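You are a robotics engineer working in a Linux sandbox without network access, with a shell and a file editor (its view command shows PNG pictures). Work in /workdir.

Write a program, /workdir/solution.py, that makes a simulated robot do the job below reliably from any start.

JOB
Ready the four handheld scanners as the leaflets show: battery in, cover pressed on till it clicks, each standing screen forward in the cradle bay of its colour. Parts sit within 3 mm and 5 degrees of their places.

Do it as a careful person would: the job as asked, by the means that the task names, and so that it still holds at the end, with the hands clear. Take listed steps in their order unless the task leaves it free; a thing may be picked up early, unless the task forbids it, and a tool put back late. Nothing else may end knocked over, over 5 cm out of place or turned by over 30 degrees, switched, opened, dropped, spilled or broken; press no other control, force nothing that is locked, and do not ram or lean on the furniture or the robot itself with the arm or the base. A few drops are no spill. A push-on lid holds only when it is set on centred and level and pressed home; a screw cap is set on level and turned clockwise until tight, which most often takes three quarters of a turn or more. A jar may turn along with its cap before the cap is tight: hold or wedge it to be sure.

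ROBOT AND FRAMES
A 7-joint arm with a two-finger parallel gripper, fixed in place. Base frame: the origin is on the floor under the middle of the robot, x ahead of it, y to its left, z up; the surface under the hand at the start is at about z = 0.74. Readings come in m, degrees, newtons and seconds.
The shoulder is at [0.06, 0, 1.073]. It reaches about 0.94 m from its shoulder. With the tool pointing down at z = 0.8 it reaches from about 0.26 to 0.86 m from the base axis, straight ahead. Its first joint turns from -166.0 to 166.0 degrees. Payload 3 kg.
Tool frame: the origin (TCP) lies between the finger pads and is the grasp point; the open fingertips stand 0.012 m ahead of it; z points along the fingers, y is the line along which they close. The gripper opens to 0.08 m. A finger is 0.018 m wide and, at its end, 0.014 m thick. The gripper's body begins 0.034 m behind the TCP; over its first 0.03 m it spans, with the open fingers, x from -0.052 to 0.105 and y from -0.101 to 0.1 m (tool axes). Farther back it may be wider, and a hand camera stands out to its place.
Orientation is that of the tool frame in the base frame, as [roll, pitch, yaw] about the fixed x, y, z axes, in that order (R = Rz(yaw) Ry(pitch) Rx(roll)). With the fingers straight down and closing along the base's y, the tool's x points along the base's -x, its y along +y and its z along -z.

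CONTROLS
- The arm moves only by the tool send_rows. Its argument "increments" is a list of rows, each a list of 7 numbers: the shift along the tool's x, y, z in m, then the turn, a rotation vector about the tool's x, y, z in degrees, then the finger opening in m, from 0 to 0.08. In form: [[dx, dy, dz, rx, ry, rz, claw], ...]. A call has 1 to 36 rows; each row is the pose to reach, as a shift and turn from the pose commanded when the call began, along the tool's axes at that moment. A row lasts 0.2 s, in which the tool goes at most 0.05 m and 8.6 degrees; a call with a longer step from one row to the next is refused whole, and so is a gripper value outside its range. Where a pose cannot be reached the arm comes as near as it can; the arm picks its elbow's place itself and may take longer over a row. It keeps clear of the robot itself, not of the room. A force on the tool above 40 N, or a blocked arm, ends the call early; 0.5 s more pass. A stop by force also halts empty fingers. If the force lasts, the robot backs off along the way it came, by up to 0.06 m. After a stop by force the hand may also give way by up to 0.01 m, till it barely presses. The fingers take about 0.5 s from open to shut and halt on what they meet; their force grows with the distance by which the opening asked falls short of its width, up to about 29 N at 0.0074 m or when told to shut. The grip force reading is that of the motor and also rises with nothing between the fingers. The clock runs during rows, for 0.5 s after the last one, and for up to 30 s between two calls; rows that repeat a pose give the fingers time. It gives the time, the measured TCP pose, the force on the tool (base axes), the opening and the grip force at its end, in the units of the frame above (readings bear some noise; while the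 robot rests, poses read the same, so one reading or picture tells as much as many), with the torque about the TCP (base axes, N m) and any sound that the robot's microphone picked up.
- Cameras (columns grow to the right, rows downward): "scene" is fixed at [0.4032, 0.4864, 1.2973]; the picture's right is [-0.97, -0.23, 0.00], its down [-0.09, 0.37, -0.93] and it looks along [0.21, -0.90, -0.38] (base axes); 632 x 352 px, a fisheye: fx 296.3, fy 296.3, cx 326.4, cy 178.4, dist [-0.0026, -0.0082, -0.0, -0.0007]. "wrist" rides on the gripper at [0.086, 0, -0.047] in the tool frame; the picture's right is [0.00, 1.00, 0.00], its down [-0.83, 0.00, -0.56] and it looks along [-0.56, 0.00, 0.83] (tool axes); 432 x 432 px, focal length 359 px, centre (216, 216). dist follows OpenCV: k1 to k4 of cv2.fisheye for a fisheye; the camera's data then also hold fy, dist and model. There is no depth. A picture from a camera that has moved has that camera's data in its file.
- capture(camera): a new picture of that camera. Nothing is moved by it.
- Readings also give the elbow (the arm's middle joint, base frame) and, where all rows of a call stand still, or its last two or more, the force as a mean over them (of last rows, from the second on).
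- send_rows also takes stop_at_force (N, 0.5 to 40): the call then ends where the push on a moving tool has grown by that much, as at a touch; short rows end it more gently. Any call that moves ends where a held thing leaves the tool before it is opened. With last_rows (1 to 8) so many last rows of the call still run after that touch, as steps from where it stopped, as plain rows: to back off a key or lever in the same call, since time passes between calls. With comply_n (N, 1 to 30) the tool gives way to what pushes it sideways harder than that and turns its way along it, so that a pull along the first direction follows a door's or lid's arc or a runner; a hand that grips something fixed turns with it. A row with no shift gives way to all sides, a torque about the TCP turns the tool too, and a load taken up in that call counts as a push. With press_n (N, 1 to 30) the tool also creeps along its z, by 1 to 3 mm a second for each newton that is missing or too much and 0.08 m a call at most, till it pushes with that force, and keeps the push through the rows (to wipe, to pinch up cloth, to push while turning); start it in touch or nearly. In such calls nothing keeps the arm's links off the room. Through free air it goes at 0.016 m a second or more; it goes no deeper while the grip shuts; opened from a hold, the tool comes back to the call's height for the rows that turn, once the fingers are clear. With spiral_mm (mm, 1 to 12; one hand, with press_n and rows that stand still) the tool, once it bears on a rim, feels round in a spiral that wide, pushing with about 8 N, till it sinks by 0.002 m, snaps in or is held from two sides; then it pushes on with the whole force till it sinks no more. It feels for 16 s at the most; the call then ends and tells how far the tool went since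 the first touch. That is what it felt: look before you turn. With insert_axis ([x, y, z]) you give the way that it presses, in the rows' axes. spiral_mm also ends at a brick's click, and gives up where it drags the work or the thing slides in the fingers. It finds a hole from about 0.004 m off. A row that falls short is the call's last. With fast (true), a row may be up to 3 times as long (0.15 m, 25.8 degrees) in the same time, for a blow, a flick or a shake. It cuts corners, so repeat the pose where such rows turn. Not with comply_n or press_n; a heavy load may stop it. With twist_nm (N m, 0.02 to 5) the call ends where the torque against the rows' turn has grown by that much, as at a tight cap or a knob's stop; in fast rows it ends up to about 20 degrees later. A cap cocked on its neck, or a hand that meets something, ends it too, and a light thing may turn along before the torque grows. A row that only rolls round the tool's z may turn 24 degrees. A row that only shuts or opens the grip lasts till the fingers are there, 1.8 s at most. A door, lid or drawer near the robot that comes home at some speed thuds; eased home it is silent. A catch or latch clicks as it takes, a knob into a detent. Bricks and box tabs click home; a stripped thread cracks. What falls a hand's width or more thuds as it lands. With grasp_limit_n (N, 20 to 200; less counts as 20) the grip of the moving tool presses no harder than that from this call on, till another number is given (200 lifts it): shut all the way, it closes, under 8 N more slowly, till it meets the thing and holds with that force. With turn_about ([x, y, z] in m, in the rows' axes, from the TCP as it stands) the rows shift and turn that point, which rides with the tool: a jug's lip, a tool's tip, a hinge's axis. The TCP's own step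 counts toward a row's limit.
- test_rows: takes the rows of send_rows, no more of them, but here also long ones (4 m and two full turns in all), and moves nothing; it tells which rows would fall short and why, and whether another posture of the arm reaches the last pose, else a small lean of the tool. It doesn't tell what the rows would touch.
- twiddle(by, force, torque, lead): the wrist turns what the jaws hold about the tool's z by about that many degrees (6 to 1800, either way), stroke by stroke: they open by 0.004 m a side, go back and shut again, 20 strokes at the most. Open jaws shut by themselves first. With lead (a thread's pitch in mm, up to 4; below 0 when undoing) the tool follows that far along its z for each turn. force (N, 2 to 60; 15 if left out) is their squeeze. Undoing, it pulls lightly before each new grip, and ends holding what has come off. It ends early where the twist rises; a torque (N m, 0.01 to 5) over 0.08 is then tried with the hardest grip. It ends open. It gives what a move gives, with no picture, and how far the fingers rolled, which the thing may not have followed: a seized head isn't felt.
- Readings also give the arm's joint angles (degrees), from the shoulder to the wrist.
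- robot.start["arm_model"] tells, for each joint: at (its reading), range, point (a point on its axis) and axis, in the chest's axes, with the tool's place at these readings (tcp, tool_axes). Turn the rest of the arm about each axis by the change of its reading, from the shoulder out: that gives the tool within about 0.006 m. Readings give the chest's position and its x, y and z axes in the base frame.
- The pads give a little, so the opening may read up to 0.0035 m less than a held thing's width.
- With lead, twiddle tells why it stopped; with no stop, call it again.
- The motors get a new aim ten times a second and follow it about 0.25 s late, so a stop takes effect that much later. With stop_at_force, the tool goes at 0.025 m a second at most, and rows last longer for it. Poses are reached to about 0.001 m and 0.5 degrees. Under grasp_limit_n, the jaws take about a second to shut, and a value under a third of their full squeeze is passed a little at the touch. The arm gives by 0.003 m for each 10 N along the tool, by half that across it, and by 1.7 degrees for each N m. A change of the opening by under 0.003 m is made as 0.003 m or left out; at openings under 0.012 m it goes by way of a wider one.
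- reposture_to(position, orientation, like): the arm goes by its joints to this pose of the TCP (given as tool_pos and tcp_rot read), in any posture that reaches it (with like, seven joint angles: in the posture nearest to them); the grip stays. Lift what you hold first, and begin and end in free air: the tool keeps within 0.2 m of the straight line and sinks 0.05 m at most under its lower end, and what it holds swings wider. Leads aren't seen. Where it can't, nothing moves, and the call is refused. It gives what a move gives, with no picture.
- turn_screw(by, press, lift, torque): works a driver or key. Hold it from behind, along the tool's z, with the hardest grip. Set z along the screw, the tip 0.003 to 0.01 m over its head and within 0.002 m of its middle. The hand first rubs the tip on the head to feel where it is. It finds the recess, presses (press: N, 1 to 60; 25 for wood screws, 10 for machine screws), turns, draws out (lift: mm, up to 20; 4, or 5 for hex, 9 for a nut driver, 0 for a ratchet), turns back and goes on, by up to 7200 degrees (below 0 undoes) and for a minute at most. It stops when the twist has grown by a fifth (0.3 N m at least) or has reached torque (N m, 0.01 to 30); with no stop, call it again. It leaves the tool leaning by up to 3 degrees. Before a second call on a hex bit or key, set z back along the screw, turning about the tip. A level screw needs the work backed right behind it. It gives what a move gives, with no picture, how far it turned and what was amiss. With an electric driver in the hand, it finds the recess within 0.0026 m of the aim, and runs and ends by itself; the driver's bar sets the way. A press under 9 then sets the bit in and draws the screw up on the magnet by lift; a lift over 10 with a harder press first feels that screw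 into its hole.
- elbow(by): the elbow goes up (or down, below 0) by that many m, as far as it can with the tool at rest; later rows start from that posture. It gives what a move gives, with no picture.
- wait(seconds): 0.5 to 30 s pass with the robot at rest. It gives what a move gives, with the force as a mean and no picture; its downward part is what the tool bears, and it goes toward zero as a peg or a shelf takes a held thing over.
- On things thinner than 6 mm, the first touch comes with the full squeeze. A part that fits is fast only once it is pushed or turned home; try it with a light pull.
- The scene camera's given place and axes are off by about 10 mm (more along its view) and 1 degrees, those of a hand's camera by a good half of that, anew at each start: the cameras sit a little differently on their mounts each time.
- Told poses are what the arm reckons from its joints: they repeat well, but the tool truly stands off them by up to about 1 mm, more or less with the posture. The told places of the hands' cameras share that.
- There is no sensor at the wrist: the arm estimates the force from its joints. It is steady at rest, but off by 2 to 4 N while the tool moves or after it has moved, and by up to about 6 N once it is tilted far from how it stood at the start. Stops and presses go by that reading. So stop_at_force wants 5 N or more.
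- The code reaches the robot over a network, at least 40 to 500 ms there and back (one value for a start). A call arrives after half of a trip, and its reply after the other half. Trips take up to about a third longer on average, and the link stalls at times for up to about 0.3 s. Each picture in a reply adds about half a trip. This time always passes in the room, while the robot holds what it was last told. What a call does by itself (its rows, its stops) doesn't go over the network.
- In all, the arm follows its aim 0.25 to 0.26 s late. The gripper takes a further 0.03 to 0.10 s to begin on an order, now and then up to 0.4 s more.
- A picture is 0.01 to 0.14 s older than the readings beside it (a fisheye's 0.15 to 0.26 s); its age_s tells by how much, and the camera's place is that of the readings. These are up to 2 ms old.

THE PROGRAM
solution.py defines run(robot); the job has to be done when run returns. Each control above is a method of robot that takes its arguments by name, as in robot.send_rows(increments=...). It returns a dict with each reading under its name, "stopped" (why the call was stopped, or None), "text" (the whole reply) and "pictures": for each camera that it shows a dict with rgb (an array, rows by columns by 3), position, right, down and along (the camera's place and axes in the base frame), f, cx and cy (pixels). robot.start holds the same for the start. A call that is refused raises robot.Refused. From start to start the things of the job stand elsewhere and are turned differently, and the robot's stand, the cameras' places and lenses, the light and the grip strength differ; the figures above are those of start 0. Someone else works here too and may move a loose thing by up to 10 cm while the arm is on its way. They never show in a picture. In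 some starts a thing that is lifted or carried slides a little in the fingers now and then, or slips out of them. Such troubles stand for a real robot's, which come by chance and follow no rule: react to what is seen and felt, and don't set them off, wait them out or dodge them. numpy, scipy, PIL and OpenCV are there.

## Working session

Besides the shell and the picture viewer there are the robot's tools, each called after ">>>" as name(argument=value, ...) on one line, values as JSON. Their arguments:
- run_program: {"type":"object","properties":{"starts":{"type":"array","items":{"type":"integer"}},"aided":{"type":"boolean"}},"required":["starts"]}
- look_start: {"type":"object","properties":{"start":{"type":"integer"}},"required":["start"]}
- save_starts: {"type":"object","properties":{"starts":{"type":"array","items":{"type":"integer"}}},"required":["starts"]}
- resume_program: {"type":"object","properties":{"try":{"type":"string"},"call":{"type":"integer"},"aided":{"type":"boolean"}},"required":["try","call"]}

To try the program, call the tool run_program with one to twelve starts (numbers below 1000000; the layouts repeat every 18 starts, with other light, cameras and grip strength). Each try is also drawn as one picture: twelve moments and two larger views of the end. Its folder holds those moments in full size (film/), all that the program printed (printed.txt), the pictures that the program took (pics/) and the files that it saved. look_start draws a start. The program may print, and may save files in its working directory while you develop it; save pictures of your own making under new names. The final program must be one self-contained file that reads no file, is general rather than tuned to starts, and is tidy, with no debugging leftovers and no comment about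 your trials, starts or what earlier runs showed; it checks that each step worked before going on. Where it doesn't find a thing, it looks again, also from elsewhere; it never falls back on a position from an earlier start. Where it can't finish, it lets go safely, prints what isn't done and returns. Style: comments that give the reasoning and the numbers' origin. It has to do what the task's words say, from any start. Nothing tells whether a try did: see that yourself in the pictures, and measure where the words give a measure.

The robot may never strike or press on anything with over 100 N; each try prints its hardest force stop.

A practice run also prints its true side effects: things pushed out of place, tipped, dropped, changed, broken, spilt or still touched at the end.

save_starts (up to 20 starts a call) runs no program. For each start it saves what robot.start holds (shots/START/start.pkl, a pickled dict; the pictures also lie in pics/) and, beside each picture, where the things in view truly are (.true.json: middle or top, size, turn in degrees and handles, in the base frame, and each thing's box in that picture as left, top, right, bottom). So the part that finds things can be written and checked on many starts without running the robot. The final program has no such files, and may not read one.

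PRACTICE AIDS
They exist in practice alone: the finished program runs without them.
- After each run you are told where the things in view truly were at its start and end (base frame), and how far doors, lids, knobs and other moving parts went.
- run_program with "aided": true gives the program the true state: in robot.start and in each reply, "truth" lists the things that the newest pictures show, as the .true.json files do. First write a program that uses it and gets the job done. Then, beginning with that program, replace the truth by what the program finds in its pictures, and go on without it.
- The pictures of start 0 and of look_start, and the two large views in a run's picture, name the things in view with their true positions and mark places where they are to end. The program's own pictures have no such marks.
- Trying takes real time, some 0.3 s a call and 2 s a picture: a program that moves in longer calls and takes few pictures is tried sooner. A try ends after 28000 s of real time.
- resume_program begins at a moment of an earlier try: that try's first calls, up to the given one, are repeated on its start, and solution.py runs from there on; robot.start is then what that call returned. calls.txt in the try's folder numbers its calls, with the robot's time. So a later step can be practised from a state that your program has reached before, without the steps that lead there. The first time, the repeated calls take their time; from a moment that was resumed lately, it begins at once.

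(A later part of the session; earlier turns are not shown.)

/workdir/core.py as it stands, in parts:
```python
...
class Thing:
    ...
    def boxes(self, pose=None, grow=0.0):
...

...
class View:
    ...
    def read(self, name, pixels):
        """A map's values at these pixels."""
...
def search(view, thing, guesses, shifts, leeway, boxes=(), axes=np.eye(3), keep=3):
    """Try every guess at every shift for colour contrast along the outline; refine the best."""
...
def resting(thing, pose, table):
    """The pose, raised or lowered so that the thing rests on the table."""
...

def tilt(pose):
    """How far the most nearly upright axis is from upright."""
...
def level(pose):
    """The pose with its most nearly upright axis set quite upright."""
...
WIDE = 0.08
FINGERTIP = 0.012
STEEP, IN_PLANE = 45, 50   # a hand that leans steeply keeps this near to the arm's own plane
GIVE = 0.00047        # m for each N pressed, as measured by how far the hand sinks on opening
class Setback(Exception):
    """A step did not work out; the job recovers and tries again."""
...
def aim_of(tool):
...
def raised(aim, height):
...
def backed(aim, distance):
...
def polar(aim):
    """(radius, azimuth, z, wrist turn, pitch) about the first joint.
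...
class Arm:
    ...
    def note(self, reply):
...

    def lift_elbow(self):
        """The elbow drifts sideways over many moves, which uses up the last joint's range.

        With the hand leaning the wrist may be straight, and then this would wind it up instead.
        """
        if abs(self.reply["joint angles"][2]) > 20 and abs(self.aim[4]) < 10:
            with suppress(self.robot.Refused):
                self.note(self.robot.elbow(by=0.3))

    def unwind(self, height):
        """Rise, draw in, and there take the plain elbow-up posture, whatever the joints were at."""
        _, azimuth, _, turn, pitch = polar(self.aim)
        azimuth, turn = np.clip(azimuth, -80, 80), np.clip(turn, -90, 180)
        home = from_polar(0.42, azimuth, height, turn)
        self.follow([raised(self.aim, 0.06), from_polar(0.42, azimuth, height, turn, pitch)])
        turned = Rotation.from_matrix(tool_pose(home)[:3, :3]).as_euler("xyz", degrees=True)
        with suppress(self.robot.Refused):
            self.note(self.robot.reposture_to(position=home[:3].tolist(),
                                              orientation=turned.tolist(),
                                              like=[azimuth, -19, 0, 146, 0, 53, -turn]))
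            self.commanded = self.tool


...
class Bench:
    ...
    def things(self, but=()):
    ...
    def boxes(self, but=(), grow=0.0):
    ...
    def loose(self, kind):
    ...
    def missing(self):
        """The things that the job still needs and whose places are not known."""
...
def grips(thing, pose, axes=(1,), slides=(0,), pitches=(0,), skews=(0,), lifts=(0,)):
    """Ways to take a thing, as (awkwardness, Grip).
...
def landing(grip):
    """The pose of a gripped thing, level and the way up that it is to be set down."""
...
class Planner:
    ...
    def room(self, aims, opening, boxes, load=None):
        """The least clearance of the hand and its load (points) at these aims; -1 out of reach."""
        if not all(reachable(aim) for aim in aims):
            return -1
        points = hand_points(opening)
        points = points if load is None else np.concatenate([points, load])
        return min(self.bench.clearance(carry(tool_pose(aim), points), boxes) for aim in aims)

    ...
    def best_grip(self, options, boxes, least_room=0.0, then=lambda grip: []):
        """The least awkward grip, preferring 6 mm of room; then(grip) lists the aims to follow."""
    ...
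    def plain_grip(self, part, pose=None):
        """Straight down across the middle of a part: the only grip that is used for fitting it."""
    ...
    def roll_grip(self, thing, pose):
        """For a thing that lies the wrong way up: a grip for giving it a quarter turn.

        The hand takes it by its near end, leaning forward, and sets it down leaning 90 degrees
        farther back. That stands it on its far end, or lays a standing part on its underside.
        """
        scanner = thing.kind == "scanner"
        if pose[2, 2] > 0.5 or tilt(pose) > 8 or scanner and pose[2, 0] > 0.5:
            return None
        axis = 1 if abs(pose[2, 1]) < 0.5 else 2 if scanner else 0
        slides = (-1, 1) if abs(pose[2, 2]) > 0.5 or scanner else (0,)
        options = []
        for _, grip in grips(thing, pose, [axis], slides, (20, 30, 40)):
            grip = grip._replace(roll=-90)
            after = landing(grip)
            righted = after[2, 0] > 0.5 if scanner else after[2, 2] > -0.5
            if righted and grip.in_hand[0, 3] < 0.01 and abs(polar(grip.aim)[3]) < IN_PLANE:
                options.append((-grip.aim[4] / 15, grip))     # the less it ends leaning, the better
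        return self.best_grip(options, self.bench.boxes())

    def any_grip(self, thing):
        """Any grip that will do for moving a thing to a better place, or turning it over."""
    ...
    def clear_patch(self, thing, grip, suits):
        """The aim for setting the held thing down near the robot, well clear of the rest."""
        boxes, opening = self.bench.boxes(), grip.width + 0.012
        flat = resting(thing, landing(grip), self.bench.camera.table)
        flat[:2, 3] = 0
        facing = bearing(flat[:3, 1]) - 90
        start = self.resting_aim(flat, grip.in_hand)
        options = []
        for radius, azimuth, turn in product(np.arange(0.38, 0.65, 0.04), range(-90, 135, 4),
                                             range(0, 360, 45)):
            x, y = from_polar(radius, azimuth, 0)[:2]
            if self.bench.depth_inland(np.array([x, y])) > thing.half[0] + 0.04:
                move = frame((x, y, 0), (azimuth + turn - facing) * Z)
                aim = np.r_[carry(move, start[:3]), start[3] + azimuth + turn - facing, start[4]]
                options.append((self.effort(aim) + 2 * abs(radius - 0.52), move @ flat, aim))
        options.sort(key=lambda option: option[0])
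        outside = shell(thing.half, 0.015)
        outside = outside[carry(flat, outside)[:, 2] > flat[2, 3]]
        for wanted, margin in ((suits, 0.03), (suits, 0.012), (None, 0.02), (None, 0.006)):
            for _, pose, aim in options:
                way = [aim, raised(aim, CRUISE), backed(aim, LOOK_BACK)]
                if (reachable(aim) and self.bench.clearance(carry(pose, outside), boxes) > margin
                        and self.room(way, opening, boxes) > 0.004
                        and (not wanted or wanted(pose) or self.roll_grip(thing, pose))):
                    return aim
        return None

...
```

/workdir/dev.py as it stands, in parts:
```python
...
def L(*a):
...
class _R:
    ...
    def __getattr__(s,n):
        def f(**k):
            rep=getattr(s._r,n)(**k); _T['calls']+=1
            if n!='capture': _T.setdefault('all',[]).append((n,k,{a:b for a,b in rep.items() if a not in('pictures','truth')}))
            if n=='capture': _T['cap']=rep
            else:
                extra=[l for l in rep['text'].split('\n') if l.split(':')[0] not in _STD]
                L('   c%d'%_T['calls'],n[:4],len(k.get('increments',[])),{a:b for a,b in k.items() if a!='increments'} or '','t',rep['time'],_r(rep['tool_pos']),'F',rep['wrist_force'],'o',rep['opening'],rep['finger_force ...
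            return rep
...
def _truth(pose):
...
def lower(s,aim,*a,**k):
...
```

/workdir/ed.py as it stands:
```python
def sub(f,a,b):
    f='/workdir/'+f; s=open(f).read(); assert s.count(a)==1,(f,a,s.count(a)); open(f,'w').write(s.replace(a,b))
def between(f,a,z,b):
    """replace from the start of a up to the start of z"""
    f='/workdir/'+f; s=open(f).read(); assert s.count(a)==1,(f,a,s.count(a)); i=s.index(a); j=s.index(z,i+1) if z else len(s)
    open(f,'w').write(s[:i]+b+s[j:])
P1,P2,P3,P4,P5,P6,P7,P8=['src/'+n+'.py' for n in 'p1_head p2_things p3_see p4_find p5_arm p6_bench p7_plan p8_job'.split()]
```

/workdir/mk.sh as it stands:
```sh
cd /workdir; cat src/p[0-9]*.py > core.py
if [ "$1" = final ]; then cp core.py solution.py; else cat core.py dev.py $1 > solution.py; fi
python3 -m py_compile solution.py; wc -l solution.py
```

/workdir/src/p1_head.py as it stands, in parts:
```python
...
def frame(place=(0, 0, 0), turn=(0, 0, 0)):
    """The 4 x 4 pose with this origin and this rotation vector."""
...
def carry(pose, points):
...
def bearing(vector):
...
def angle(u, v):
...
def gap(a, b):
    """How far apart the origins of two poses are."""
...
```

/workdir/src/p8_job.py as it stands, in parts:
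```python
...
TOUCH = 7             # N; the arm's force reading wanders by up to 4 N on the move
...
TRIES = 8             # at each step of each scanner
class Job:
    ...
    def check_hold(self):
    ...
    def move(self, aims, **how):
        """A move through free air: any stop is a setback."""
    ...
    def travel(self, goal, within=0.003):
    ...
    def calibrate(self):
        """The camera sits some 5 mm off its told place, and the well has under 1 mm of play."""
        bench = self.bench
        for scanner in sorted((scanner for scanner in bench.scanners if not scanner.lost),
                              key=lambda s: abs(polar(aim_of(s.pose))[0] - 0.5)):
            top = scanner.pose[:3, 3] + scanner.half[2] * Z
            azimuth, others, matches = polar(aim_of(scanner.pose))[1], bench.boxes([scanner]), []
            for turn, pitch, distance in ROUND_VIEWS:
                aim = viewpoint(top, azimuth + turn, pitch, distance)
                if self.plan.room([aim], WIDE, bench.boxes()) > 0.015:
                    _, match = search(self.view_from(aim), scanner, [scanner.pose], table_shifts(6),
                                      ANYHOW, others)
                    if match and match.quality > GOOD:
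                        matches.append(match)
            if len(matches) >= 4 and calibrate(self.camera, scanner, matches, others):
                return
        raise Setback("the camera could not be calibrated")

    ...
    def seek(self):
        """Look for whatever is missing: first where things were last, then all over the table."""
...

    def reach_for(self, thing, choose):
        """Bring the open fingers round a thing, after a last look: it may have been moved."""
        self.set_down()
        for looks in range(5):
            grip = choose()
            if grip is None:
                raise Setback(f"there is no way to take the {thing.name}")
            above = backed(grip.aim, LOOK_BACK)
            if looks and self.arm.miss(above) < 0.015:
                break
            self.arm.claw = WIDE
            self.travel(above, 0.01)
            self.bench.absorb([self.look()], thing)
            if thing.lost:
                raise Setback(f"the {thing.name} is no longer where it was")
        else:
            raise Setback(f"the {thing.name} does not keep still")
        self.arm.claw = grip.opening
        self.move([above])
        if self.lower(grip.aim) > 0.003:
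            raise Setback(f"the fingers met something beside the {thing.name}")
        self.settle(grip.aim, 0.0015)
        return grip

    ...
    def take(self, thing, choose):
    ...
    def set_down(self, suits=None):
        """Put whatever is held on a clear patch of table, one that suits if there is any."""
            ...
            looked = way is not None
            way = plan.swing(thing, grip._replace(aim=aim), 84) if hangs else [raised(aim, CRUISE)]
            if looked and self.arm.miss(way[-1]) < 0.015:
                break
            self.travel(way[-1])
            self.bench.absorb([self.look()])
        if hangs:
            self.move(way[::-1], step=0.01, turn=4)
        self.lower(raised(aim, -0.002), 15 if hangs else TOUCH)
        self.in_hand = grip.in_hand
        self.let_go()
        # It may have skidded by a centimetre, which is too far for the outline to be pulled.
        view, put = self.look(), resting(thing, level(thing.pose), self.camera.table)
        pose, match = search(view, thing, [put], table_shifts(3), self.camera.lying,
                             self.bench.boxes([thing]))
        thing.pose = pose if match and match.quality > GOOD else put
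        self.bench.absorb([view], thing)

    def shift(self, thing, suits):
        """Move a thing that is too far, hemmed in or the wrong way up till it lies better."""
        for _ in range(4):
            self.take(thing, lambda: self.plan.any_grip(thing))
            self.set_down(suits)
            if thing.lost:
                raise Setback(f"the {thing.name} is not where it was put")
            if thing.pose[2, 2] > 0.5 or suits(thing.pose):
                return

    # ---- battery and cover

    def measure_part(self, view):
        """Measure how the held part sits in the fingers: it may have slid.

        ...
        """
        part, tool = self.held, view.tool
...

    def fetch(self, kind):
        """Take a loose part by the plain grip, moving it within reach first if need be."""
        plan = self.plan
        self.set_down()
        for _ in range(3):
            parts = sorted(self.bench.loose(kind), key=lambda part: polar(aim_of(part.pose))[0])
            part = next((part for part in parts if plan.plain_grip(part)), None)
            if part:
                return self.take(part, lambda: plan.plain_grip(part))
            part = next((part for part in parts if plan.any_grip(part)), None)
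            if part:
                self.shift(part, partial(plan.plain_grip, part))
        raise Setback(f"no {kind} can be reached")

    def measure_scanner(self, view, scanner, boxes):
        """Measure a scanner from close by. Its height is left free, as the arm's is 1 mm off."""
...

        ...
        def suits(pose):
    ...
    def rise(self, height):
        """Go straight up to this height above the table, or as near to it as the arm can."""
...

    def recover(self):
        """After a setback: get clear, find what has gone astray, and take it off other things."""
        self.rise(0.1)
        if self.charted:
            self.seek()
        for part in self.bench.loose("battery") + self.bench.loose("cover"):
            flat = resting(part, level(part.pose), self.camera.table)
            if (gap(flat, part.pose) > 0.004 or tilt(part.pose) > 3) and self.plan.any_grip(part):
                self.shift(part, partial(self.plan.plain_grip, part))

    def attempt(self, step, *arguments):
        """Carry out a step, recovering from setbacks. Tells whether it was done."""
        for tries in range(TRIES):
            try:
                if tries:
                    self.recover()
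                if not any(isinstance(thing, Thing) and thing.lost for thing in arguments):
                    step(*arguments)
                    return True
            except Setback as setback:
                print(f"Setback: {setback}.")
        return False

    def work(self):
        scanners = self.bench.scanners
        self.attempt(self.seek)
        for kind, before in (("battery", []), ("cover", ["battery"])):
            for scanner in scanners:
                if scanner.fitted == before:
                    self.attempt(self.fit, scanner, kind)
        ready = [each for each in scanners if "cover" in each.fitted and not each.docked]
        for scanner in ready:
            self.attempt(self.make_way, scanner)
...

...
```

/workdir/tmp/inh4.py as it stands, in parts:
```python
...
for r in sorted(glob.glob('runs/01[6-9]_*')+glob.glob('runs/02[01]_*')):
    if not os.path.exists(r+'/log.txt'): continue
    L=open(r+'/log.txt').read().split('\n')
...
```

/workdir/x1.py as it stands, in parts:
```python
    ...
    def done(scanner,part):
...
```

View /workdir/tmp/a.png

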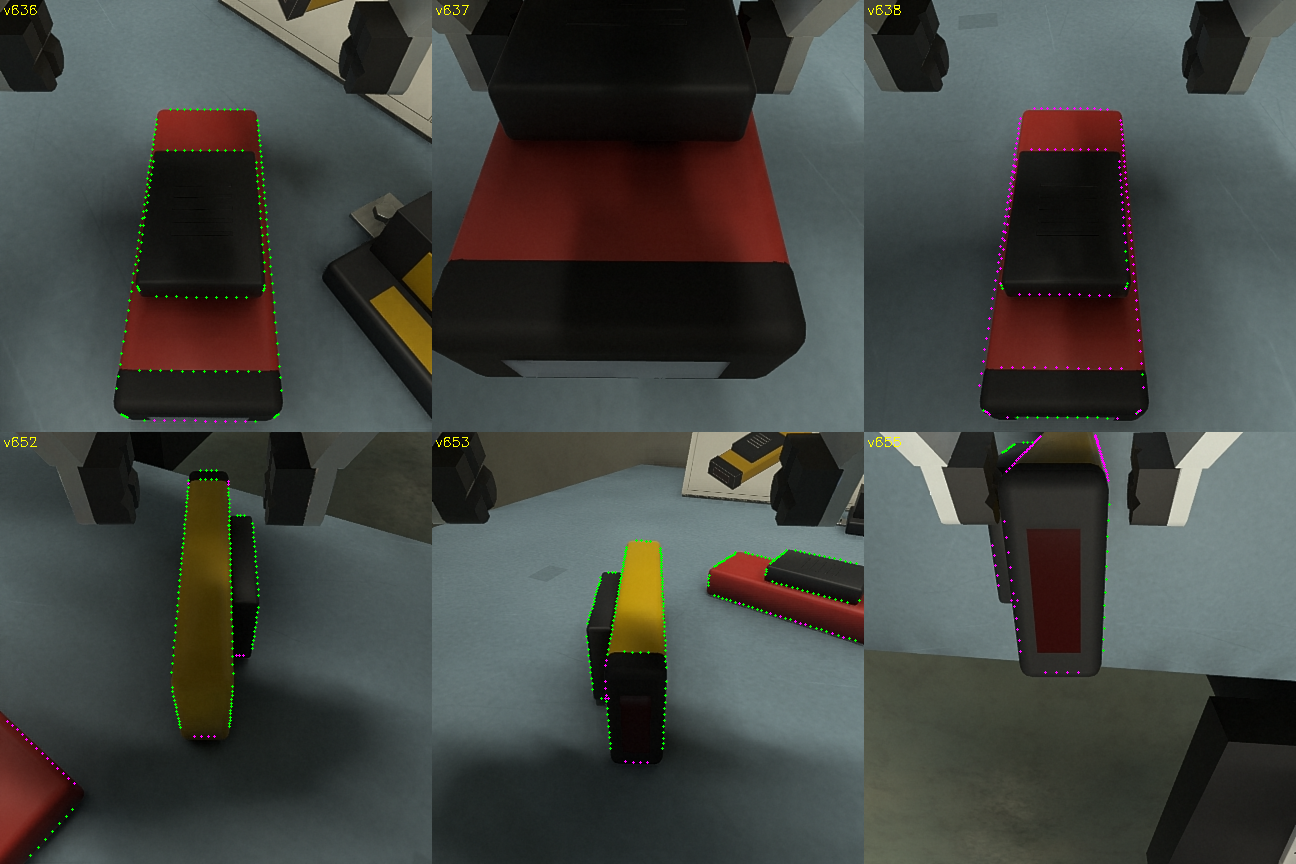

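```bash
cd /workdir && cat > tmp/e.py <<'E'
from ed import *
sub(P5,"STEEP, IN_PLANE = 45, 50 ","STEEP, IN_PLANE = 45, 10 ")
between(P5,'    def lift_elbow(self):','    def unwind','''    def lift_elbow(self, slack=20):
        """The elbow drifts sideways over many moves, which uses up the last joint's range.

        With the hand leaning the wrist may be straight, and then this would wind it up instead.
        """
        if abs(self.reply["joint angles"][2]) > slack and abs(self.aim[4]) < 10:
            with suppress(self.robot.Refused):
                self.note(self.robot.elbow(by=0.3))

''')
between(P7,'        slides = (-1, 1) if abs(pose[2, 2])','        return self.best_grip(options, self.bench.boxes())\n\n    def any_grip','''        slides = (-1, 1) if abs(pose[2, 2]) > 0.5 or scanner else (0,)
        options = []
        for _, grip in grips(thing, pose, [axis], slides, (20, 30, 40)):
            grip = grip._replace(roll=-90)
            after = landing(grip)
            righted = after[2, 0] > 0.5 if scanner else after[2, 2] > -0.5
            radius, _, _, turn, pitch = polar(grip.aim)
            if righted and abs(turn) < IN_PLANE and radius < polar(aim_of(pose))[0] + 0.005:
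                options.append((-pitch / 15, grip))       # the less it ends leaning, the better
''')
sub(P7,'''        flat[:2, 3] = 0
        facing = bearing(flat[:3, 1]) - 90
''','''        flat[:2, 3] = 0
''')
sub(P7,'''                move = frame((x, y, 0), (azimuth + turn - facing) * Z)
                aim = np.r_[carry(move, start[:3]), start[3] + azimuth + turn - facing, start[4]]
''','''                move = frame((x, y, 0), (azimuth + turn - start[3]) * Z)
                aim = np.r_[carry(move, start[:3]), azimuth + turn, start[4]]
''')
sub(P8,'''            self.arm.claw = WIDE
            self.travel(above, 0.01)
''','''            self.arm.claw = WIDE
            if grip.roll:     # the wrist will pass through straight, so the elbow must be in plane
                self.travel(np.r_[raised(above, 0.03)[:4], 0], 0.01)
                self.arm.lift_elbow(3)
            self.travel(above, 0.01)
''')
sub(P8,"self.lower(raised(aim, -0.002), 15 if hangs else TOUCH)","self.lower(raised(aim, -0.002), 15 if hangs else TOUCH, 0.002)    # slowly: the table is hard")
between(P8,'    def shift(self, thing, suits):','    # ---- battery and cover','''    def shift(self, thing, suits):
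        """Move a thing that is too far, hemmed in or the wrong way up till it lies better."""
        for _ in range(4):        # into the arm's plane, two quarter turns, and one to spare
            self.take(thing, lambda: self.plan.any_grip(thing))
            self.set_down(suits)
            if thing.lost:
                raise Setback(f"the {thing.name} is not where it was put")
            if suits(thing.pose) or angle(thing.pose[:3, 2], Z) < 3:
                return
        raise Setback(f"the {thing.name} cannot be turned over")

''')
between(P8,'    def fetch(self, kind):','    def measure_scanner','''    def fetch(self, kind):
        """Take a loose part by the plain grip, moving it within reach first if need be."""
        plan = self.plan
        self.set_down()
        for last in (False, True):
            parts = sorted(self.bench.loose(kind), key=lambda part: polar(aim_of(part.pose))[0])
            part = next(filter(plan.plain_grip, parts), None)
            if part:
                return self.take(part, partial(plan.plain_grip, part))
            part = None if last else next(filter(plan.any_grip, parts), None)
            if not part:
                raise Setback(f"no {kind} can be reached")
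            self.shift(part, partial(plan.plain_grip, part))

''')
sub(P8,'''        bench = self.bench
        self.searches[len(bench.traces)] += 1
        if self.searches[len(bench.traces)] > 3:      # by then it is not on the table
            return
''','''        bench = self.bench
        # What three searches have not turned up is no longer on the table.
        if not self.charted or not bench.missing() or self.searches[len(bench.traces)] == 3:
            return
        self.searches[len(bench.traces)] += 1
''')
between(P8,'    def recover(self):','        for kind, before in (("battery"','''    def recover(self):
        """After a setback: get clear, find what has gone astray, and take it off other things."""
        self.rise(0.1)
        self.seek()
        for part in self.bench.loose("battery") + self.bench.loose("cover"):
            flat = resting(part, level(part.pose), self.camera.table)
            if (gap(flat, part.pose) > 0.004 or tilt(part.pose) > 3) and self.plan.any_grip(part):
                self.shift(part, partial(self.plan.plain_grip, part))

    def attempt(self, step, *arguments):
        """Carry out a step, recovering from setbacks. Tells whether it was done."""
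        setbacks = Counter()
        # Bad luck is worth another try, but not the same setback over and over.
        while setbacks.total() < TRIES and max(setbacks.values(), default=0) < TRIES // 2:
            try:
                if setbacks:
                    self.recover()
                else:
                    self.seek()
                for thing in arguments:
                    if isinstance(thing, Thing) and thing.lost:
                        raise Setback(f"the {thing.name} is not to be found")
                step(*arguments)
                return True
            except Setback as setback:
                print(f"Setback: {setback}.")
                setbacks[str(setback)] += 1
        return False

    def work(self):
        scanners = self.bench.scanners
''')
E
python3 tmp/e.py; python3 --version; python3 - <<'E'
s=open('/workdir/dev.py').read()
s=s.replace("            rep=getattr(s._r,n)(**k); _T['calls']+=1\n","            if _T['calls']>1000: raise RuntimeError('too many calls')\n            rep=getattr(s._r,n)(**k); _T['calls']+=1\n")
open('/workdir/dev.py','w').write(s)
E
sh mk.sh
```

```text
Python 3.13.15
2050 solution.py
```

```bash
cd /workdir && cat > inj2.py <<'E'
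# ===== fault injection (development only) =====
import random as _rnd
_J={'top':0,'blind':False}
_up=upturned
def upturned(view,part):
    r=_up(view,part); L('    face',part.name,'upturned' if r else 'upright',_truth(part.pose) if _T['cap'].get('truth') else '')
    return (part.pose[2,2]<0) if _J['blind'] else r
_work=Job.work
def work(s):
    if 'seed' not in _J:
        _J['seed']=1; _rnd.seed(int(s.arm.robot.start['pictures']['wrist']['rgb'].astype(int).sum())); s.attempt(s.seek)
        for kind in ('battery','cover'):
            part=_rnd.choice([p for p in s.bench.loose(kind) if s.plan.plain_grip(p)]); part.pose=part.pose@frame(turn=180*X); _J['blind']=True
            L('!! INJECT upturn',kind); s.attempt(s.shift,part,partial(s.plan.plain_grip,part)); _J['blind']=False; L('!! INJECT done')
    _work(s)
Job.work=work
_raise=Job.raise_up
def raise_up(s,scanner):
    _raise(s,scanner)
    if _J['top']<2 and _rnd.random()<0.6:
        _J['top']+=1; d=_rnd.choice((-22,-22,-22,15)); L('!! INJECT topple',scanner.name,d)
        a=s.arm.aim.copy(); a[4]+=d; s.move([raised(s.arm.aim,0.01),raised(a,0.01)]); s.arm.grip(0.07); s.move([backed(s.arm.aim,0.05)]) if 0 else None; s.arm.grip(0); s.check_hold()
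Job.raise_up=raise_up
E
sh mk.sh inj2.py
```

```text
2073 solution.py
```

>>> run_program(starts=[11,12,13,14,15,16], aided=true)

```text
start 11: the program ran to its end; ended at 974 s after 510 calls; force stops 0; side effects: none; picture: runs/023_start11/film.png
truly, at the start (base frame, m): yellow handheld scanner middle [0.627, -0.052, 0.752], turned 93.0 degrees; blue battery middle [0.447, 0.206, 0.748], turned -175.0 degrees; red handheld scanner middle [0.593, 0.164, 0.752], turned 56.0 degrees; blue battery middle [0.762, 0.326, 0.748], turned 179.0 degrees; green handheld scanner middle [0.624, -0.128, 0.752], turned 89.0 degrees; blue battery middle [0.688, 0.353, 0.748], turned 113.0 degrees; white handheld scanner middle [0.512, 0.055, 0.752], turned 89.0 degrees; blue battery middle [0.443, 0.336, 0.748], turned 99.0 degrees; black battery cover middle [0.615, -0.209, 0.746], turned 109.0 degrees; black battery cover middle [0.48, -0.341, 0.746], turned -155.0 degrees; black battery cover middle [0.754, -0.284, 0.746], turned 67.0 degrees; black battery cover middle [0.708, -0.4, 0.746], turned 16.0 degrees
truly, at the end (base frame, m): yellow handheld scanner middle [0.781, 0.131, 0.831], turned 90.0 degrees; red handheld scanner middle [0.779, 0.044, 0.831], turned 90.0 degrees; green handheld scanner middle [0.78, -0.044, 0.831], turned 90.0 degrees; white handheld scanner middle [0.779, -0.133, 0.831], turned 90.0 degrees; black battery cover middle [0.798, -0.133, 0.835], turned 90.0 degrees
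Setback: the fingers did not get the battery.
Setback: the battery is not to be found.
Setback: the battery is not to be found.
Setback: the battery is not to be found.
Setback: the battery is not to be found.
Setback: there is no room to set the cover down.
Setback: there is no room to set the cover down.
Setback: there is no room to set the cover down.
Setback: there is no room to set the cover down.
Setback: there is no room to set the cover down.
Setback: there is no room to set the cover down.
Setback: there is no room to set the cover down.
Setback: there is no room to set the cover down.
Setback: there is no room to set the cover down.
Setback: there is no room to set the cover down.
Setback: there is no room to set the cover down.
Setback: there is no room to set the cover down.
Setback: there is no room to set the cover down.
Setback: there is no room to set the cover down.
Setback: there is no room to set the cover down.
Setback: there is no room to set the cover down.
Setback: there is no room to set the cover down.
Setback: there is no room to set the cover down.
Setback: there is no room to set the cover down.
Setback: there is no room to set the cover down.
Setback: there is no way to take the cover.
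Setback: the yellow scanner slipped out of the fingers.
Setback: the yellow scanner slipped out of the fingers.

start 12: the program ran to its end; ended at 955 s after 520 calls; force stops 0; side effects: none; picture: runs/023_start12/film.png
truly, at the start (base frame, m): yellow handheld scanner middle [0.534, 0.012, 0.752], turned -97.0 degrees; blue battery middle [0.677, 0.298, 0.748], turned -150.0 degrees; red handheld scanner middle [0.625, 0.179, 0.752], turned 89.0 degrees; blue battery middle [0.562, 0.351, 0.748], turned 7.0 degrees; green handheld scanner middle [0.743, -0.188, 0.752], turned 72.0 degrees; blue battery middle [0.64, 0.44, 0.748], turned -160.0 degrees; white handheld scanner middle [0.616, 0.098, 0.752], turned 91.0 degrees; blue battery middle [0.79, 0.343, 0.748], turned 51.0 degrees; black battery cover middle [0.534, -0.343, 0.746], turned -25.0 degrees; black battery cover middle [0.574, -0.236, 0.746], turned -36.0 degrees; black battery cover middle [0.399, -0.028, 0.746], turned 69.0 degrees; black battery cover middle [0.676, -0.335, 0.746], turned -21.0 degrees
truly, at the end (base frame, m): yellow handheld scanner middle [0.78, 0.182, 0.831], turned 90.0 degrees; red handheld scanner middle [0.78, 0.094, 0.831], turned 90.0 degrees; green handheld scanner middle [0.78, 0.006, 0.831], turned 90.0 degrees; white handheld scanner middle [0.78, -0.082, 0.831], turned 90.0 degrees
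Setback: there is no way to take the battery.
Setback: there is no way to take the cover.
Setback: the red scanner slipped out of the fingers.

start 13: the program ran to its end; ended at 982 s after 571 calls; force stops 0; side effects: none; picture: runs/023_start13/film.png
truly, at the start (base frame, m): yellow handheld scanner middle [0.607, -0.044, 0.752], turned 101.0 degrees; blue battery middle [0.631, 0.214, 0.748], turned 86.0 degrees; red handheld scanner middle [0.604, 0.061, 0.752], turned 78.0 degrees; blue battery middle [0.777, 0.336, 0.748], turned -85.0 degrees; green handheld scanner middle [0.614, -0.157, 0.752], turned 105.0 degrees; blue battery middle [0.771, 0.242, 0.748], turned -34.0 degrees; white handheld scanner middle [0.42, 0.177, 0.752], turned -42.0 degrees; blue battery middle [0.581, 0.391, 0.748], turned 62.0 degrees; black battery cover middle [0.628, -0.313, 0.746], turned -102.0 degrees; black battery cover middle [0.478, -0.287, 0.746], turned 22.0 degrees; black battery cover middle [0.759, -0.264, 0.746], turned 106.0 degrees; black battery cover middle [0.785, -0.379, 0.746], turned -18.0 degrees
truly, at the end (base frame, m): yellow handheld scanner middle [0.78, 0.132, 0.831], turned 90.0 degrees; red handheld scanner middle [0.781, 0.044, 0.831], turned 90.0 degrees; green handheld scanner middle [0.78, -0.043, 0.831], turned 90.0 degrees; white handheld scanner middle [0.78, -0.132, 0.831], turned 90.0 degrees
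Setback: the battery slipped out of the fingers.
Setback: the battery is not to be found.
Setback: the battery is not to be found.
Setback: the battery is not to be found.
Setback: the battery is not to be found.
Setback: the fingers met something beside the cover.
Setback: the cover is no longer where it was.
Setback: the cover is not to be found.
Setback: the cover is not to be found.
Setback: the cover is not to be found.
Setback: the cover is not to be found.
Setback: the battery slipped out of the fingers.
Setback: the battery slipped out of the fingers.
Setback: the battery slipped out of the fingers.
Setback: the yellow scanner slipped out of the fingers.
Setback: the red scanner slipped out of the fingers.
Setback: the red scanner slipped out of the fingers.

start 14: the program ran to its end; ended at 1221 s after 587 calls; force stops 0; side effects: none; picture: runs/023_start14/film.png
truly, at the start (base frame, m): yellow handheld scanner middle [0.599, 0.031, 0.752], turned 105.0 degrees; blue battery middle [0.744, 0.352, 0.748], turned -104.0 degrees; red handheld scanner middle [0.442, 0.282, 0.752], turned 51.0 degrees; blue battery middle [0.742, 0.474, 0.748], turned 20.0 degrees; green handheld scanner middle [0.423, -0.005, 0.752], turned 73.0 degrees; blue battery middle [0.645, 0.401, 0.748], turned 179.0 degrees; white handheld scanner middle [0.617, 0.257, 0.752], turned 150.0 degrees; blue battery middle [0.515, 0.52, 0.748], turned 106.0 degrees; black battery cover middle [0.445, -0.202, 0.746], turned 107.0 degrees; black battery cover middle [0.533, -0.215, 0.746], turned 11.0 degrees; black battery cover middle [0.639, -0.106, 0.746], turned 91.0 degrees; black battery cover middle [0.67, -0.198, 0.746], turned 135.0 degrees
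truly, at the end (base frame, m): yellow handheld scanner middle [0.781, 0.232, 0.831], turned 90.0 degrees; red handheld scanner middle [0.78, 0.144, 0.831], turned 90.0 degrees; green handheld scanner middle [0.78, 0.055, 0.831], turned 90.0 degrees; white handheld scanner middle [0.78, -0.032, 0.831], turned 90.0 degrees; black battery cover middle [0.799, 0.232, 0.835], turned 90.0 degrees; black battery cover middle [0.799, 0.144, 0.835], turned -90.0 degrees
Setback: there is no way to take the battery.
Setback: the fingers did not get the battery.
Setback: there is no way to take the cover.
Setback: the red scanner slipped out of the fingers.
Setback: the red scanner slipped out of the fingers.

start 15: the program ran to its end; ended at 935 s after 531 calls; force stops 0; side effects: none; picture: runs/023_start15/film.png
truly, at the start (base frame, m): yellow handheld scanner middle [0.602, 0.045, 0.752], turned 90.0 degrees; blue battery middle [0.65, 0.417, 0.748], turned -157.0 degrees; red handheld scanner middle [0.549, 0.277, 0.752], turned -126.0 degrees; blue battery middle [0.679, 0.201, 0.748], turned 180.0 degrees; green handheld scanner middle [0.597, -0.039, 0.752], turned 91.0 degrees; blue battery middle [0.407, 0.328, 0.748], turned -112.0 degrees; white handheld scanner middle [0.558, 0.122, 0.752], turned -87.0 degrees; blue battery middle [0.517, 0.53, 0.748], turned 19.0 degrees; black battery cover middle [0.668, -0.311, 0.746], turned -99.0 degrees; black battery cover middle [0.382, -0.159, 0.746], turned 178.0 degrees; black battery cover middle [0.46, -0.043, 0.746], turned 173.0 degrees; black battery cover middle [0.725, -0.216, 0.746], turned -111.0 degrees
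truly, at the end (base frame, m): yellow handheld scanner middle [0.779, 0.233, 0.831], turned 90.0 degrees; red handheld scanner middle [0.78, 0.145, 0.831], turned 90.0 degrees; green handheld scanner middle [0.78, 0.057, 0.831], turned 90.0 degrees; white handheld scanner middle [0.78, -0.032, 0.831], turned 90.0 degrees; black battery cover middle [0.798, 0.144, 0.835], turned 90.0 degrees; black battery cover middle [0.798, 0.233, 0.835], turned -90.0 degrees; black battery cover middle [0.798, -0.032, 0.835], turned -90.0 degrees; black battery cover middle [0.798, 0.057, 0.835], turned -90.0 degrees
Setback: there is no way to take the battery.
Setback: the fingers did not get the battery.
Setback: there is no way to take the cover.
Setback: the yellow scanner slipped out of the fingers.
Setback: the yellow scanner slipped out of the fingers.

start 16: the program ran to its end; ended at 953 s after 529 calls; force stops 0; side effects: none; picture: runs/023_start16/film.png
truly, at the start (base frame, m): yellow handheld scanner middle [0.521, 0.365, 0.752], turned -51.0 degrees; blue battery middle [0.233, 0.622, 0.748], turned -7.0 degrees; red handheld scanner middle [0.38, 0.605, 0.752], turned 111.0 degrees; blue battery middle [0.305, 0.466, 0.748], turned 166.0 degrees; green handheld scanner middle [0.544, 0.222, 0.752], turned -48.0 degrees; blue battery middle [0.353, 0.728, 0.748], turned -103.0 degrees; white handheld scanner middle [0.436, 0.473, 0.752], turned 133.0 degrees; blue battery middle [0.276, 0.803, 0.748], turned 9.0 degrees; black battery cover middle [0.768, 0.133, 0.746], turned -143.0 degrees; black battery cover middle [0.685, 0.262, 0.746], turned -51.0 degrees; black battery cover middle [0.728, 0.327, 0.746], turned 41.0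 degrees; black battery cover middle [0.79, 0.24, 0.746], turned -89.0 degrees
truly, at the end (base frame, m): yellow handheld scanner middle [0.528, 0.645, 0.831], turned 135.0 degrees; red handheld scanner middle [0.591, 0.583, 0.831], turned 135.0 degrees; green handheld scanner middle [0.652, 0.521, 0.831], turned 135.0 degrees; white handheld scanner middle [0.716, 0.459, 0.831], turned 135.0 degrees
Setback: there is no way to take the cover.
Setback: the yellow scanner slipped out of the fingers.
Setback: the red scanner slipped out of the fingers.
```

```bash
cd /workdir; cat > tmp/brief.py <<'E'
import sys,re
# brief.py run : events and handling in one line each, with the extremes of the joints
for r in sys.argv[1:]:
    print('==',r); out=[]; q3=0; q2=(0,0); inshift=False
    for l in open(r+'/log.txt'):
        m=re.search(r' q \[([^]]*)\]',l)
        if m:
            q=[int(x) for x in m.group(1).split(',')]; q3=max(q3,abs(q[2])); q2=(min(q2[0],q[1]),max(q2[1],q[1]))
            if 'out of reach' in l: out.append('OOR')
        if l.startswith('SHIFT'): inshift=True; out.append('\n  shift '+' '.join(l.split()[1:-2]))
        elif re.match('FIT|DOCK',l): inshift=False
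        elif l.startswith('!!'): out.append('\n'+l.strip()[3:60])
        elif 'reach_for' in l and l.startswith('  ->') and inshift:
            v=re.findall(r'-?[\d.]+',l); out.append('[r%.2f t%.0f p%.0f w%.0f]'%(float(v[0]),float(v[3]),float(v[4]),1000*float(v[-1])))
        elif l.startswith('    face'):
            t=re.search(r', (\d+)\)$',l.strip()); said='upturned' in l; true=t and int(t.group(1))>90
            if said or true: out.append('face:%s%s'%('U' if said else 'u','' if said==bool(true) else '(WRONG)'))
    s=' '.join(out); s=re.sub(r'(\nSETBACK [^\n]*)(\1)+',r'\1 (repeated)',s); print(s); print('max |q3|',q3,'q2',q2)
E
python3 tmp/brief.py runs/023_*
```

```text
== runs/023_start11
OOR OOR OOR OOR OOR OOR 
INJECT upturn battery 
  shift battery OOR [r0.70 t-6 p20 w38] 
SETBACK the fingers did not get the battery OOR 
INJECT done 
INJECT upturn cover 
  shift cover OOR [r0.76 t137 p0 w46] OOR OOR [r0.56 t-0 p20 w46] OOR OOR [r0.42 t-0 p20 w46] 
SETBACK there is no room to set the cover down 
  shift cover 
SETBACK there is no room to set the cover down 
  shift cover 
SETBACK there is no room to set the cover down 
  shift cover 
SETBACK there is no room to set the cover down 
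INJECT done 
SETBACK there is no room to set the cover down  (repeated)OOR OOR 
  shift battery [r0.78 t-27 p0 w58] [r0.54 t90 p0 w38] OOR OOR OOR 
  shift cover OOR OOR OOR [r0.42 t-1 p20 w46] face:U 
SETBACK there is no way to take the cover 
  shift cover face:U [r0.42 t-3 p0 w46] face:U [r0.48 t-1 p20 w46] [r0.42 t-1 p20 w46] [r0.42 t-0 p0 w46] 
  shift cover [r0.74 t-1 p-10 w46] [r0.54 t-1 p0 w46] 
  shift yellow scanner [r0.59 t7 p0 w55] 
INJECT topple yellow scanner -22 
SETBACK the yellow scanner slipped out of the fingers OOR 
INJECT topple yellow scanner -22 
SETBACK the yellow scanner slipped out of the fingers OOR OOR OOR OOR OOR OOR
max |q3| 76 q2 (-32, 72)
== runs/023_start12
OOR OOR OOR OOR OOR OOR 
INJECT upturn battery 
  shift battery [r0.69 t-85 p0 w38] OOR OOR OOR [r0.48 t0 p20 w38] OOR OOR [r0.42 t1 p20 w38] 
INJECT done 
INJECT upturn cover 
  shift cover [r0.56 t79 p0 w46] OOR [r0.52 t-1 p20 w46] [r0.42 t0 p20 w46] 
INJECT done face:U 
SETBACK there is no way to take the battery OOR OOR 
  shift battery OOR [r0.40 t0 p20 w38] [r0.42 t0 p20 w38] [r0.42 t0 p0 w38] 
  shift battery [r0.80 t-65 p10 w38] [r0.54 t-45 p0 w38] OOR OOR face:U 
SETBACK there is no way to take the cover OOR OOR OOR 
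  shift cover face:U [r0.42 t-0 p0 w46] face:U OOR [r0.48 t0 p20 w46] OOR [r0.42 t-0 p20 w46] [r0.42 t-1 p0 w46] 
  shift green scanner [r0.66 t-2 p0 w55] OOR 
INJECT topple red scanner -22 
SETBACK the red scanner slipped out of the fingers 
  shift red scanner [r0.64 t-17 p0 w55] [r0.59 t0 p0 w55] OOR OOR OOR
max |q3| 54 q2 (-26, 76)
== runs/023_start13
OOR OOR OOR OOR OOR OOR 
INJECT upturn battery 
  shift battery [r0.79 t-20 p0 w38] 
SETBACK the battery slipped out of the fingers OOR OOR 
INJECT done 
INJECT upturn cover 
  shift cover OOR 
SETBACK the fingers met something beside the cover 
  shift cover OOR 
SETBACK the cover is no longer where it was 
INJECT done 
SETBACK the battery slipped out of the fingers OOR OOR 
SETBACK the battery slipped out of the fingers  (repeated)
  shift battery OOR [r0.75 t-52 p18 w58] [r0.58 t45 p0 w38] OOR 
  shift cover [r0.74 t37 p10 w46] [r0.54 t45 p0 w46] 
  shift cover [r0.82 t9 p10 w66] [r0.54 t90 p0 w46] 
  shift white scanner OOR [r0.40 t22 p0 w55] OOR 
INJECT topple yellow scanner -22 
SETBACK the yellow scanner slipped out of the fingers 
  shift yellow scanner [r0.55 t196 p0 w55] [r0.55 t0 p0 w55] 
INJECT topple red scanner -22 
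SETBACK the red scanner slipped out of the fingers OOR OOR OOR 
  shift red scanner OOR [r0.59 t-16 p0 w55] OOR OOR [r0.59 t-0 p0 w55] 
SETBACK the red scanner slipped out of the fingers OOR OOR OOR OOR OOR OOR OOR
max |q3| 51 q2 (-26, 76)
== runs/023_start14
OOR OOR OOR OOR OOR 
INJECT upturn battery 
  shift battery [r0.77 t-41 p0 w38] [r0.54 t0 p0 w38] OOR [r0.52 t-0 p20 w38] OOR OOR [r0.42 t-0 p20 w38] 
INJECT done 
INJECT upturn cover 
  shift cover [r0.52 t36 p0 w66] OOR [r0.60 t0 p20 w46] OOR [r0.42 t0 p20 w46] 
INJECT done face:U 
SETBACK there is no way to take the battery 
SETBACK the fingers did not get the battery OOR OOR OOR 
  shift battery OOR OOR [r0.40 t0 p20 w38] OOR [r0.42 t0 p20 w38] [r0.41 t-5 p0 w38] 
  shift battery OOR [r0.83 t-15 p18 w58] [r0.50 t90 p0 w38] OOR face:U 
SETBACK there is no way to take the cover OOR OOR 
  shift cover OOR face:U [r0.42 t5 p0 w46] OOR face:U(WRONG) OOR OOR [r0.48 t0 p20 w46] OOR OOR [r0.42 t0 p20 w46] [r0.42 t0 p0 w46] 
  shift green scanner OOR [r0.36 t-16 p0 w55] OOR 
INJECT topple red scanner -22 
SETBACK the red scanner slipped out of the fingers OOR OOR OOR OOR 
INJECT topple red scanner -22 
SETBACK the red scanner slipped out of the fingers OOR OOR OOR OOR 
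  shift red scanner OOR [r0.49 t113 p0 w55] OOR OOR [r0.50 t-84 p0 w55] OOR OOR
max |q3| 78 q2 (-29, 75)
== runs/023_start15
OOR OOR OOR OOR OOR OOR 
INJECT upturn battery 
  shift battery [r0.70 t60 p0 w38] OOR OOR [r0.53 t-0 p20 w38] OOR [r0.42 t-0 p20 w38] 
INJECT done 
INJECT upturn cover 
  shift cover [r0.40 t89 p0 w46] OOR [r0.52 t0 p20 w46] OOR OOR [r0.42 t-0 p20 w46] 
INJECT done face:U 
SETBACK there is no way to take the battery 
SETBACK the fingers did not get the battery OOR OOR OOR OOR 
  shift battery OOR OOR OOR [r0.40 t3 p20 w38] OOR OOR [r0.42 t-0 p20 w38] [r0.42 t-3 p0 w38] face:U 
SETBACK there is no way to take the cover 
  shift cover face:U [r0.42 t1 p0 w46] face:U OOR [r0.48 t0 p20 w46] OOR OOR [r0.42 t0 p20 w46] [r0.42 t-0 p0 w46] 
  shift yellow scanner OOR [r0.55 t-5 p0 w55] 
INJECT topple yellow scanner 15 
SETBACK the yellow scanner slipped out of the fingers OOR 
INJECT topple yellow scanner -22 
SETBACK the yellow scanner slipped out of the fingers OOR OOR OOR
max |q3| 132 q2 (-76, 72)
== runs/023_start16
OOR OOR OOR OOR OOR OOR 
INJECT upturn battery 
  shift battery [r0.53 t13 p0 w38] OOR [r0.52 t0 p20 w38] OOR OOR [r0.42 t-0 p20 w38] 
INJECT done 
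INJECT upturn cover 
  shift cover [r0.74 t15 p10 w66] OOR [r0.52 t-0 p20 w46] OOR [r0.42 t-1 p20 w46] 
INJECT done 
  shift battery face:U OOR face:U [r0.42 t96 p0 w58] OOR face:U(WRONG) [r0.48 t0 p20 w38] OOR OOR [r0.42 t-0 p20 w38] [r0.42 t-1 p0 w38] 
  shift battery [r0.83 t24 p18 w38] [r0.54 t45 p0 w38] OOR face:U 
SETBACK there is no way to take the cover OOR 
  shift cover face:U [r0.42 t-1 p0 w46] OOR face:U OOR OOR OOR [r0.48 t-0 p20 w46] OOR OOR [r0.42 t-1 p20 w46] [r0.42 t1 p0 w46] 
  shift yellow scanner OOR [r0.59 t-0 p0 w55] OOR 
  shift green scanner [r0.54 t17 p0 w55] 
INJECT topple yellow scanner -22 
SETBACK the yellow scanner slipped out of the fingers OOR OOR OOR OOR 
INJECT topple red scanner 15 
SETBACK the red scanner slipped out of the fingers OOR
max |q3| 70 q2 (-30, 77)
```

```bash
cd /workdir && grep -h 'out of reach' runs/023_*/log.txt | awk '{print $2}' | sort | uniq -c; grep 'send.*out of reach' runs/023_*/log.txt | cut -c1-260 | head; python3 seg.py runs/023_start15 'q \[[-0-9]*,[-0-9]*,-?1[0-9][0-9],' -12 | cut -c1-140;  python3 seg.py runs/023_start15 'q \[[-0-9]*,[-0-9]*,-?1[0-9][0-9],' 12 | cut -c1-140
```

```text
    183 elboTraceback (most recent call last):
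  File "/workdir/seg.py", line 11, in <module>
    i=idx[int(sys.argv[4]) if len(sys.argv)>4 else 0]; n=int(sys.argv[3])
      ~~~^^^^^^^^^^^^^^^^^^^^^^^^^^^^^^^^^^^^^^^^^^^^
IndexError: list index out of range
Traceback (most recent call last):
  File "/workdir/seg.py", line 11, in <module>
    i=idx[int(sys.argv[4]) if len(sys.argv)>4 else 0]; n=int(sys.argv[3])
      ~~~^^^^^^^^^^^^^^^^^^^^^^^^^^^^^^^^^^^^^^^^^^^^
IndexError: list index out of range
```

```bash
cd /workdir && python3 seg.py runs/023_start11 'did not get' -12 | cut -c1-140; echo; python3 seg.py runs/023_start14 'did not get' -16 | cut -c1-140; echo;  python3 seg.py runs/023_start11 'no room' -14 | cut -c1-140; grep -h 'face.*upturned' runs/023_start1[46]/log.txt
```

```text
SHIFT battery
REACH_FOR battery
SET_DOWN
c42 send 15  [648.2,336.9,870.9] F [-0.9,-0.3,0.8] o 0.08 0 q [40,37,-12,97,9,47,1]
c44 send 6  [648.6,336.6,840.5] F [-0.8,-1.2,1.2] o 0.08 0 q [41,36,-11,112,11,13,0]
LOOK v017 c45
c46 send 2  [647.7,337.1,840.5] F [-0.8,-0.7,1.3] o 0.052 0 q [41,36,-10,112,11,13,0]
c47 send 17 {saf: 7} [673.5,347.2,765.6] F [0,1.1,-0.4] o 0.052 0.1 q [39,49,-8,102,14,11,-2]
-> lower [0.3,-0.1,0.2] [0.19,-0.2]
-> reach_for ([0.705,29.522,0.765,-6.415,20],(0.052),(0.038))
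c48 send 2  [673.5,347.2,765.7] F [0.2,1,-0.6] o 0 20.8 q [39,48,-8,102,14,10,-2]
c49 send 2  [673.5,347.2,765.7] F [0.1,0.9,-0.5] o 0.052 0.1 q [39,48,-8,102,14,10,-2]
!! SETBACK the fingers did not get the battery

FIT yellow scanner battery
SET_DOWN
REACH_FOR battery
SET_DOWN
c161 send 24  [622.8,249.7,841.6] F [1.1,1.4,-0.3] o 0.0798 0 q [10,31,15,112,-13,38,32]
c162 send 12  [513.8,519.2,844.1] F [2,0.9,-0.1] o 0.0798 0 q [32,43,20,93,-18,47,44]
LOOK v047 c163
face battery upright (T,blue batt,[-0.9,-0.9,1.6],106,0)
c164 send 2  [514.3,519.8,844.1] F [1.8,1.1,0.1] o 0.0519 0.1 q [32,43,20,93,-18,48,44]
c165 send 18 {saf: 7} [515.1,520,763.7] F [0.4,0.7,-0.6] o 0.0519 0.1 q [34,52,17,90,-20,41,45]
-> lower [1,0.9,1.1] [0.07,0]
c166 send 2  [515.2,520,763.8] F [0.3,0.6,-0.6] o 0.0519 0 q [34,52,17,90,-20,41,45]
c167 send 2  [514.5,519.8,763.6] F [1.1,1.2,-0.6] o 0.0519 0 q [34,52,17,90,-20,41,45]
-> reach_for ([0.69,48.819,0.763,-33.288,0],(0.052),(0.038))
c168 send 2  [514.4,519.7,763.5] F [1.1,1.1,-0.5] o 0 25.6 q [34,52,17,90,-20,41,45]
c169 send 2  [514.4,519.8,763.5] F [1,1.2,-0.5] o 0.0516 0.1 q [34,52,17,90,-20,41,45]
!! SETBACK the fingers did not get the battery

c94 send 4  [458.4,-311.3,822.5] F [-5.5,1.1,2.3] o 0.058 0 q [-24,64,-22,66,13,123,-10]
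LOOK v027 c95
REACH_FOR cover
SET_DOWN
c96 send 21  [369.2,-241.2,916.5] F [0.5,0.2,-0.3] o 0.0798 0 q [-3,-13,-38,157,-14,34,10]
c99 send 6  [369.8,-240.5,886.6] F [-0.2,0.5,-0.3] o 0.0798 0 q [-21,-5,-27,166,-42,-2,32]
LOOK v028 c100
c101 send 2  [369.2,-241.6,886.7] F [0,0.5,-0.5] o 0.0598 0 q [-21,-5,-27,166,-42,-2,31]
c102 send 17 {saf: 7} [389.6,-258.3,811.8] F [0.6,1,0.1] o 0.0598 0.1 q [3,26,-52,154,-62,-24,60]
-> lower [-0.5,-0.2,0.4] [0.02,-0.1]
-> reach_for ([0.419,-38.015,0.811,-0.303,20],(0.06),(0.046))
c103 send 2  [389.5,-258.2,811.9] F [0.7,0.9,0.2] o 0.046 27.6 q [3,26,-52,154,-62,-24,60]
c104 send 4  [389.5,-258.8,869.7] F [0.4,-0.2,-0.3] o 0.0458 27.6 q [-51,3,3,161,-44,-5,35]
SET_DOWN
!! SETBACK there is no room to set the cover down
    face battery upturned ('T', 'blue batt', [-0.2, -0.4, 1.6], -132.0, 180)
    face cover upturned ('T', 'black bat', [-0.8, 0.0, 1.6], 77.0, 180)
    face cover upturned ('T', 'black bat', [-0.5, -0.1, 1.6], 77.0, 180)
    face cover upturned 
    face battery upturned ('T', 'blue batt', [-0.3, 0.4, 2.0], 167.0, 180)
    face battery upturned ('T', 'blue batt', [-0.5, 1.1, 2.0], 167.0, 180)
    face battery upturned 
    face cover upturned ('T', 'black bat', [-0.7, 1.2, 2.0], 168.0, 180)
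    face cover upturned ('T', 'black bat', [-1.0, 1.0, 2.0], 168.0, 180)
    face cover upturned ('T', 'black bat', [-0.8, 0.6, 2.0], 168.0, 180)
```

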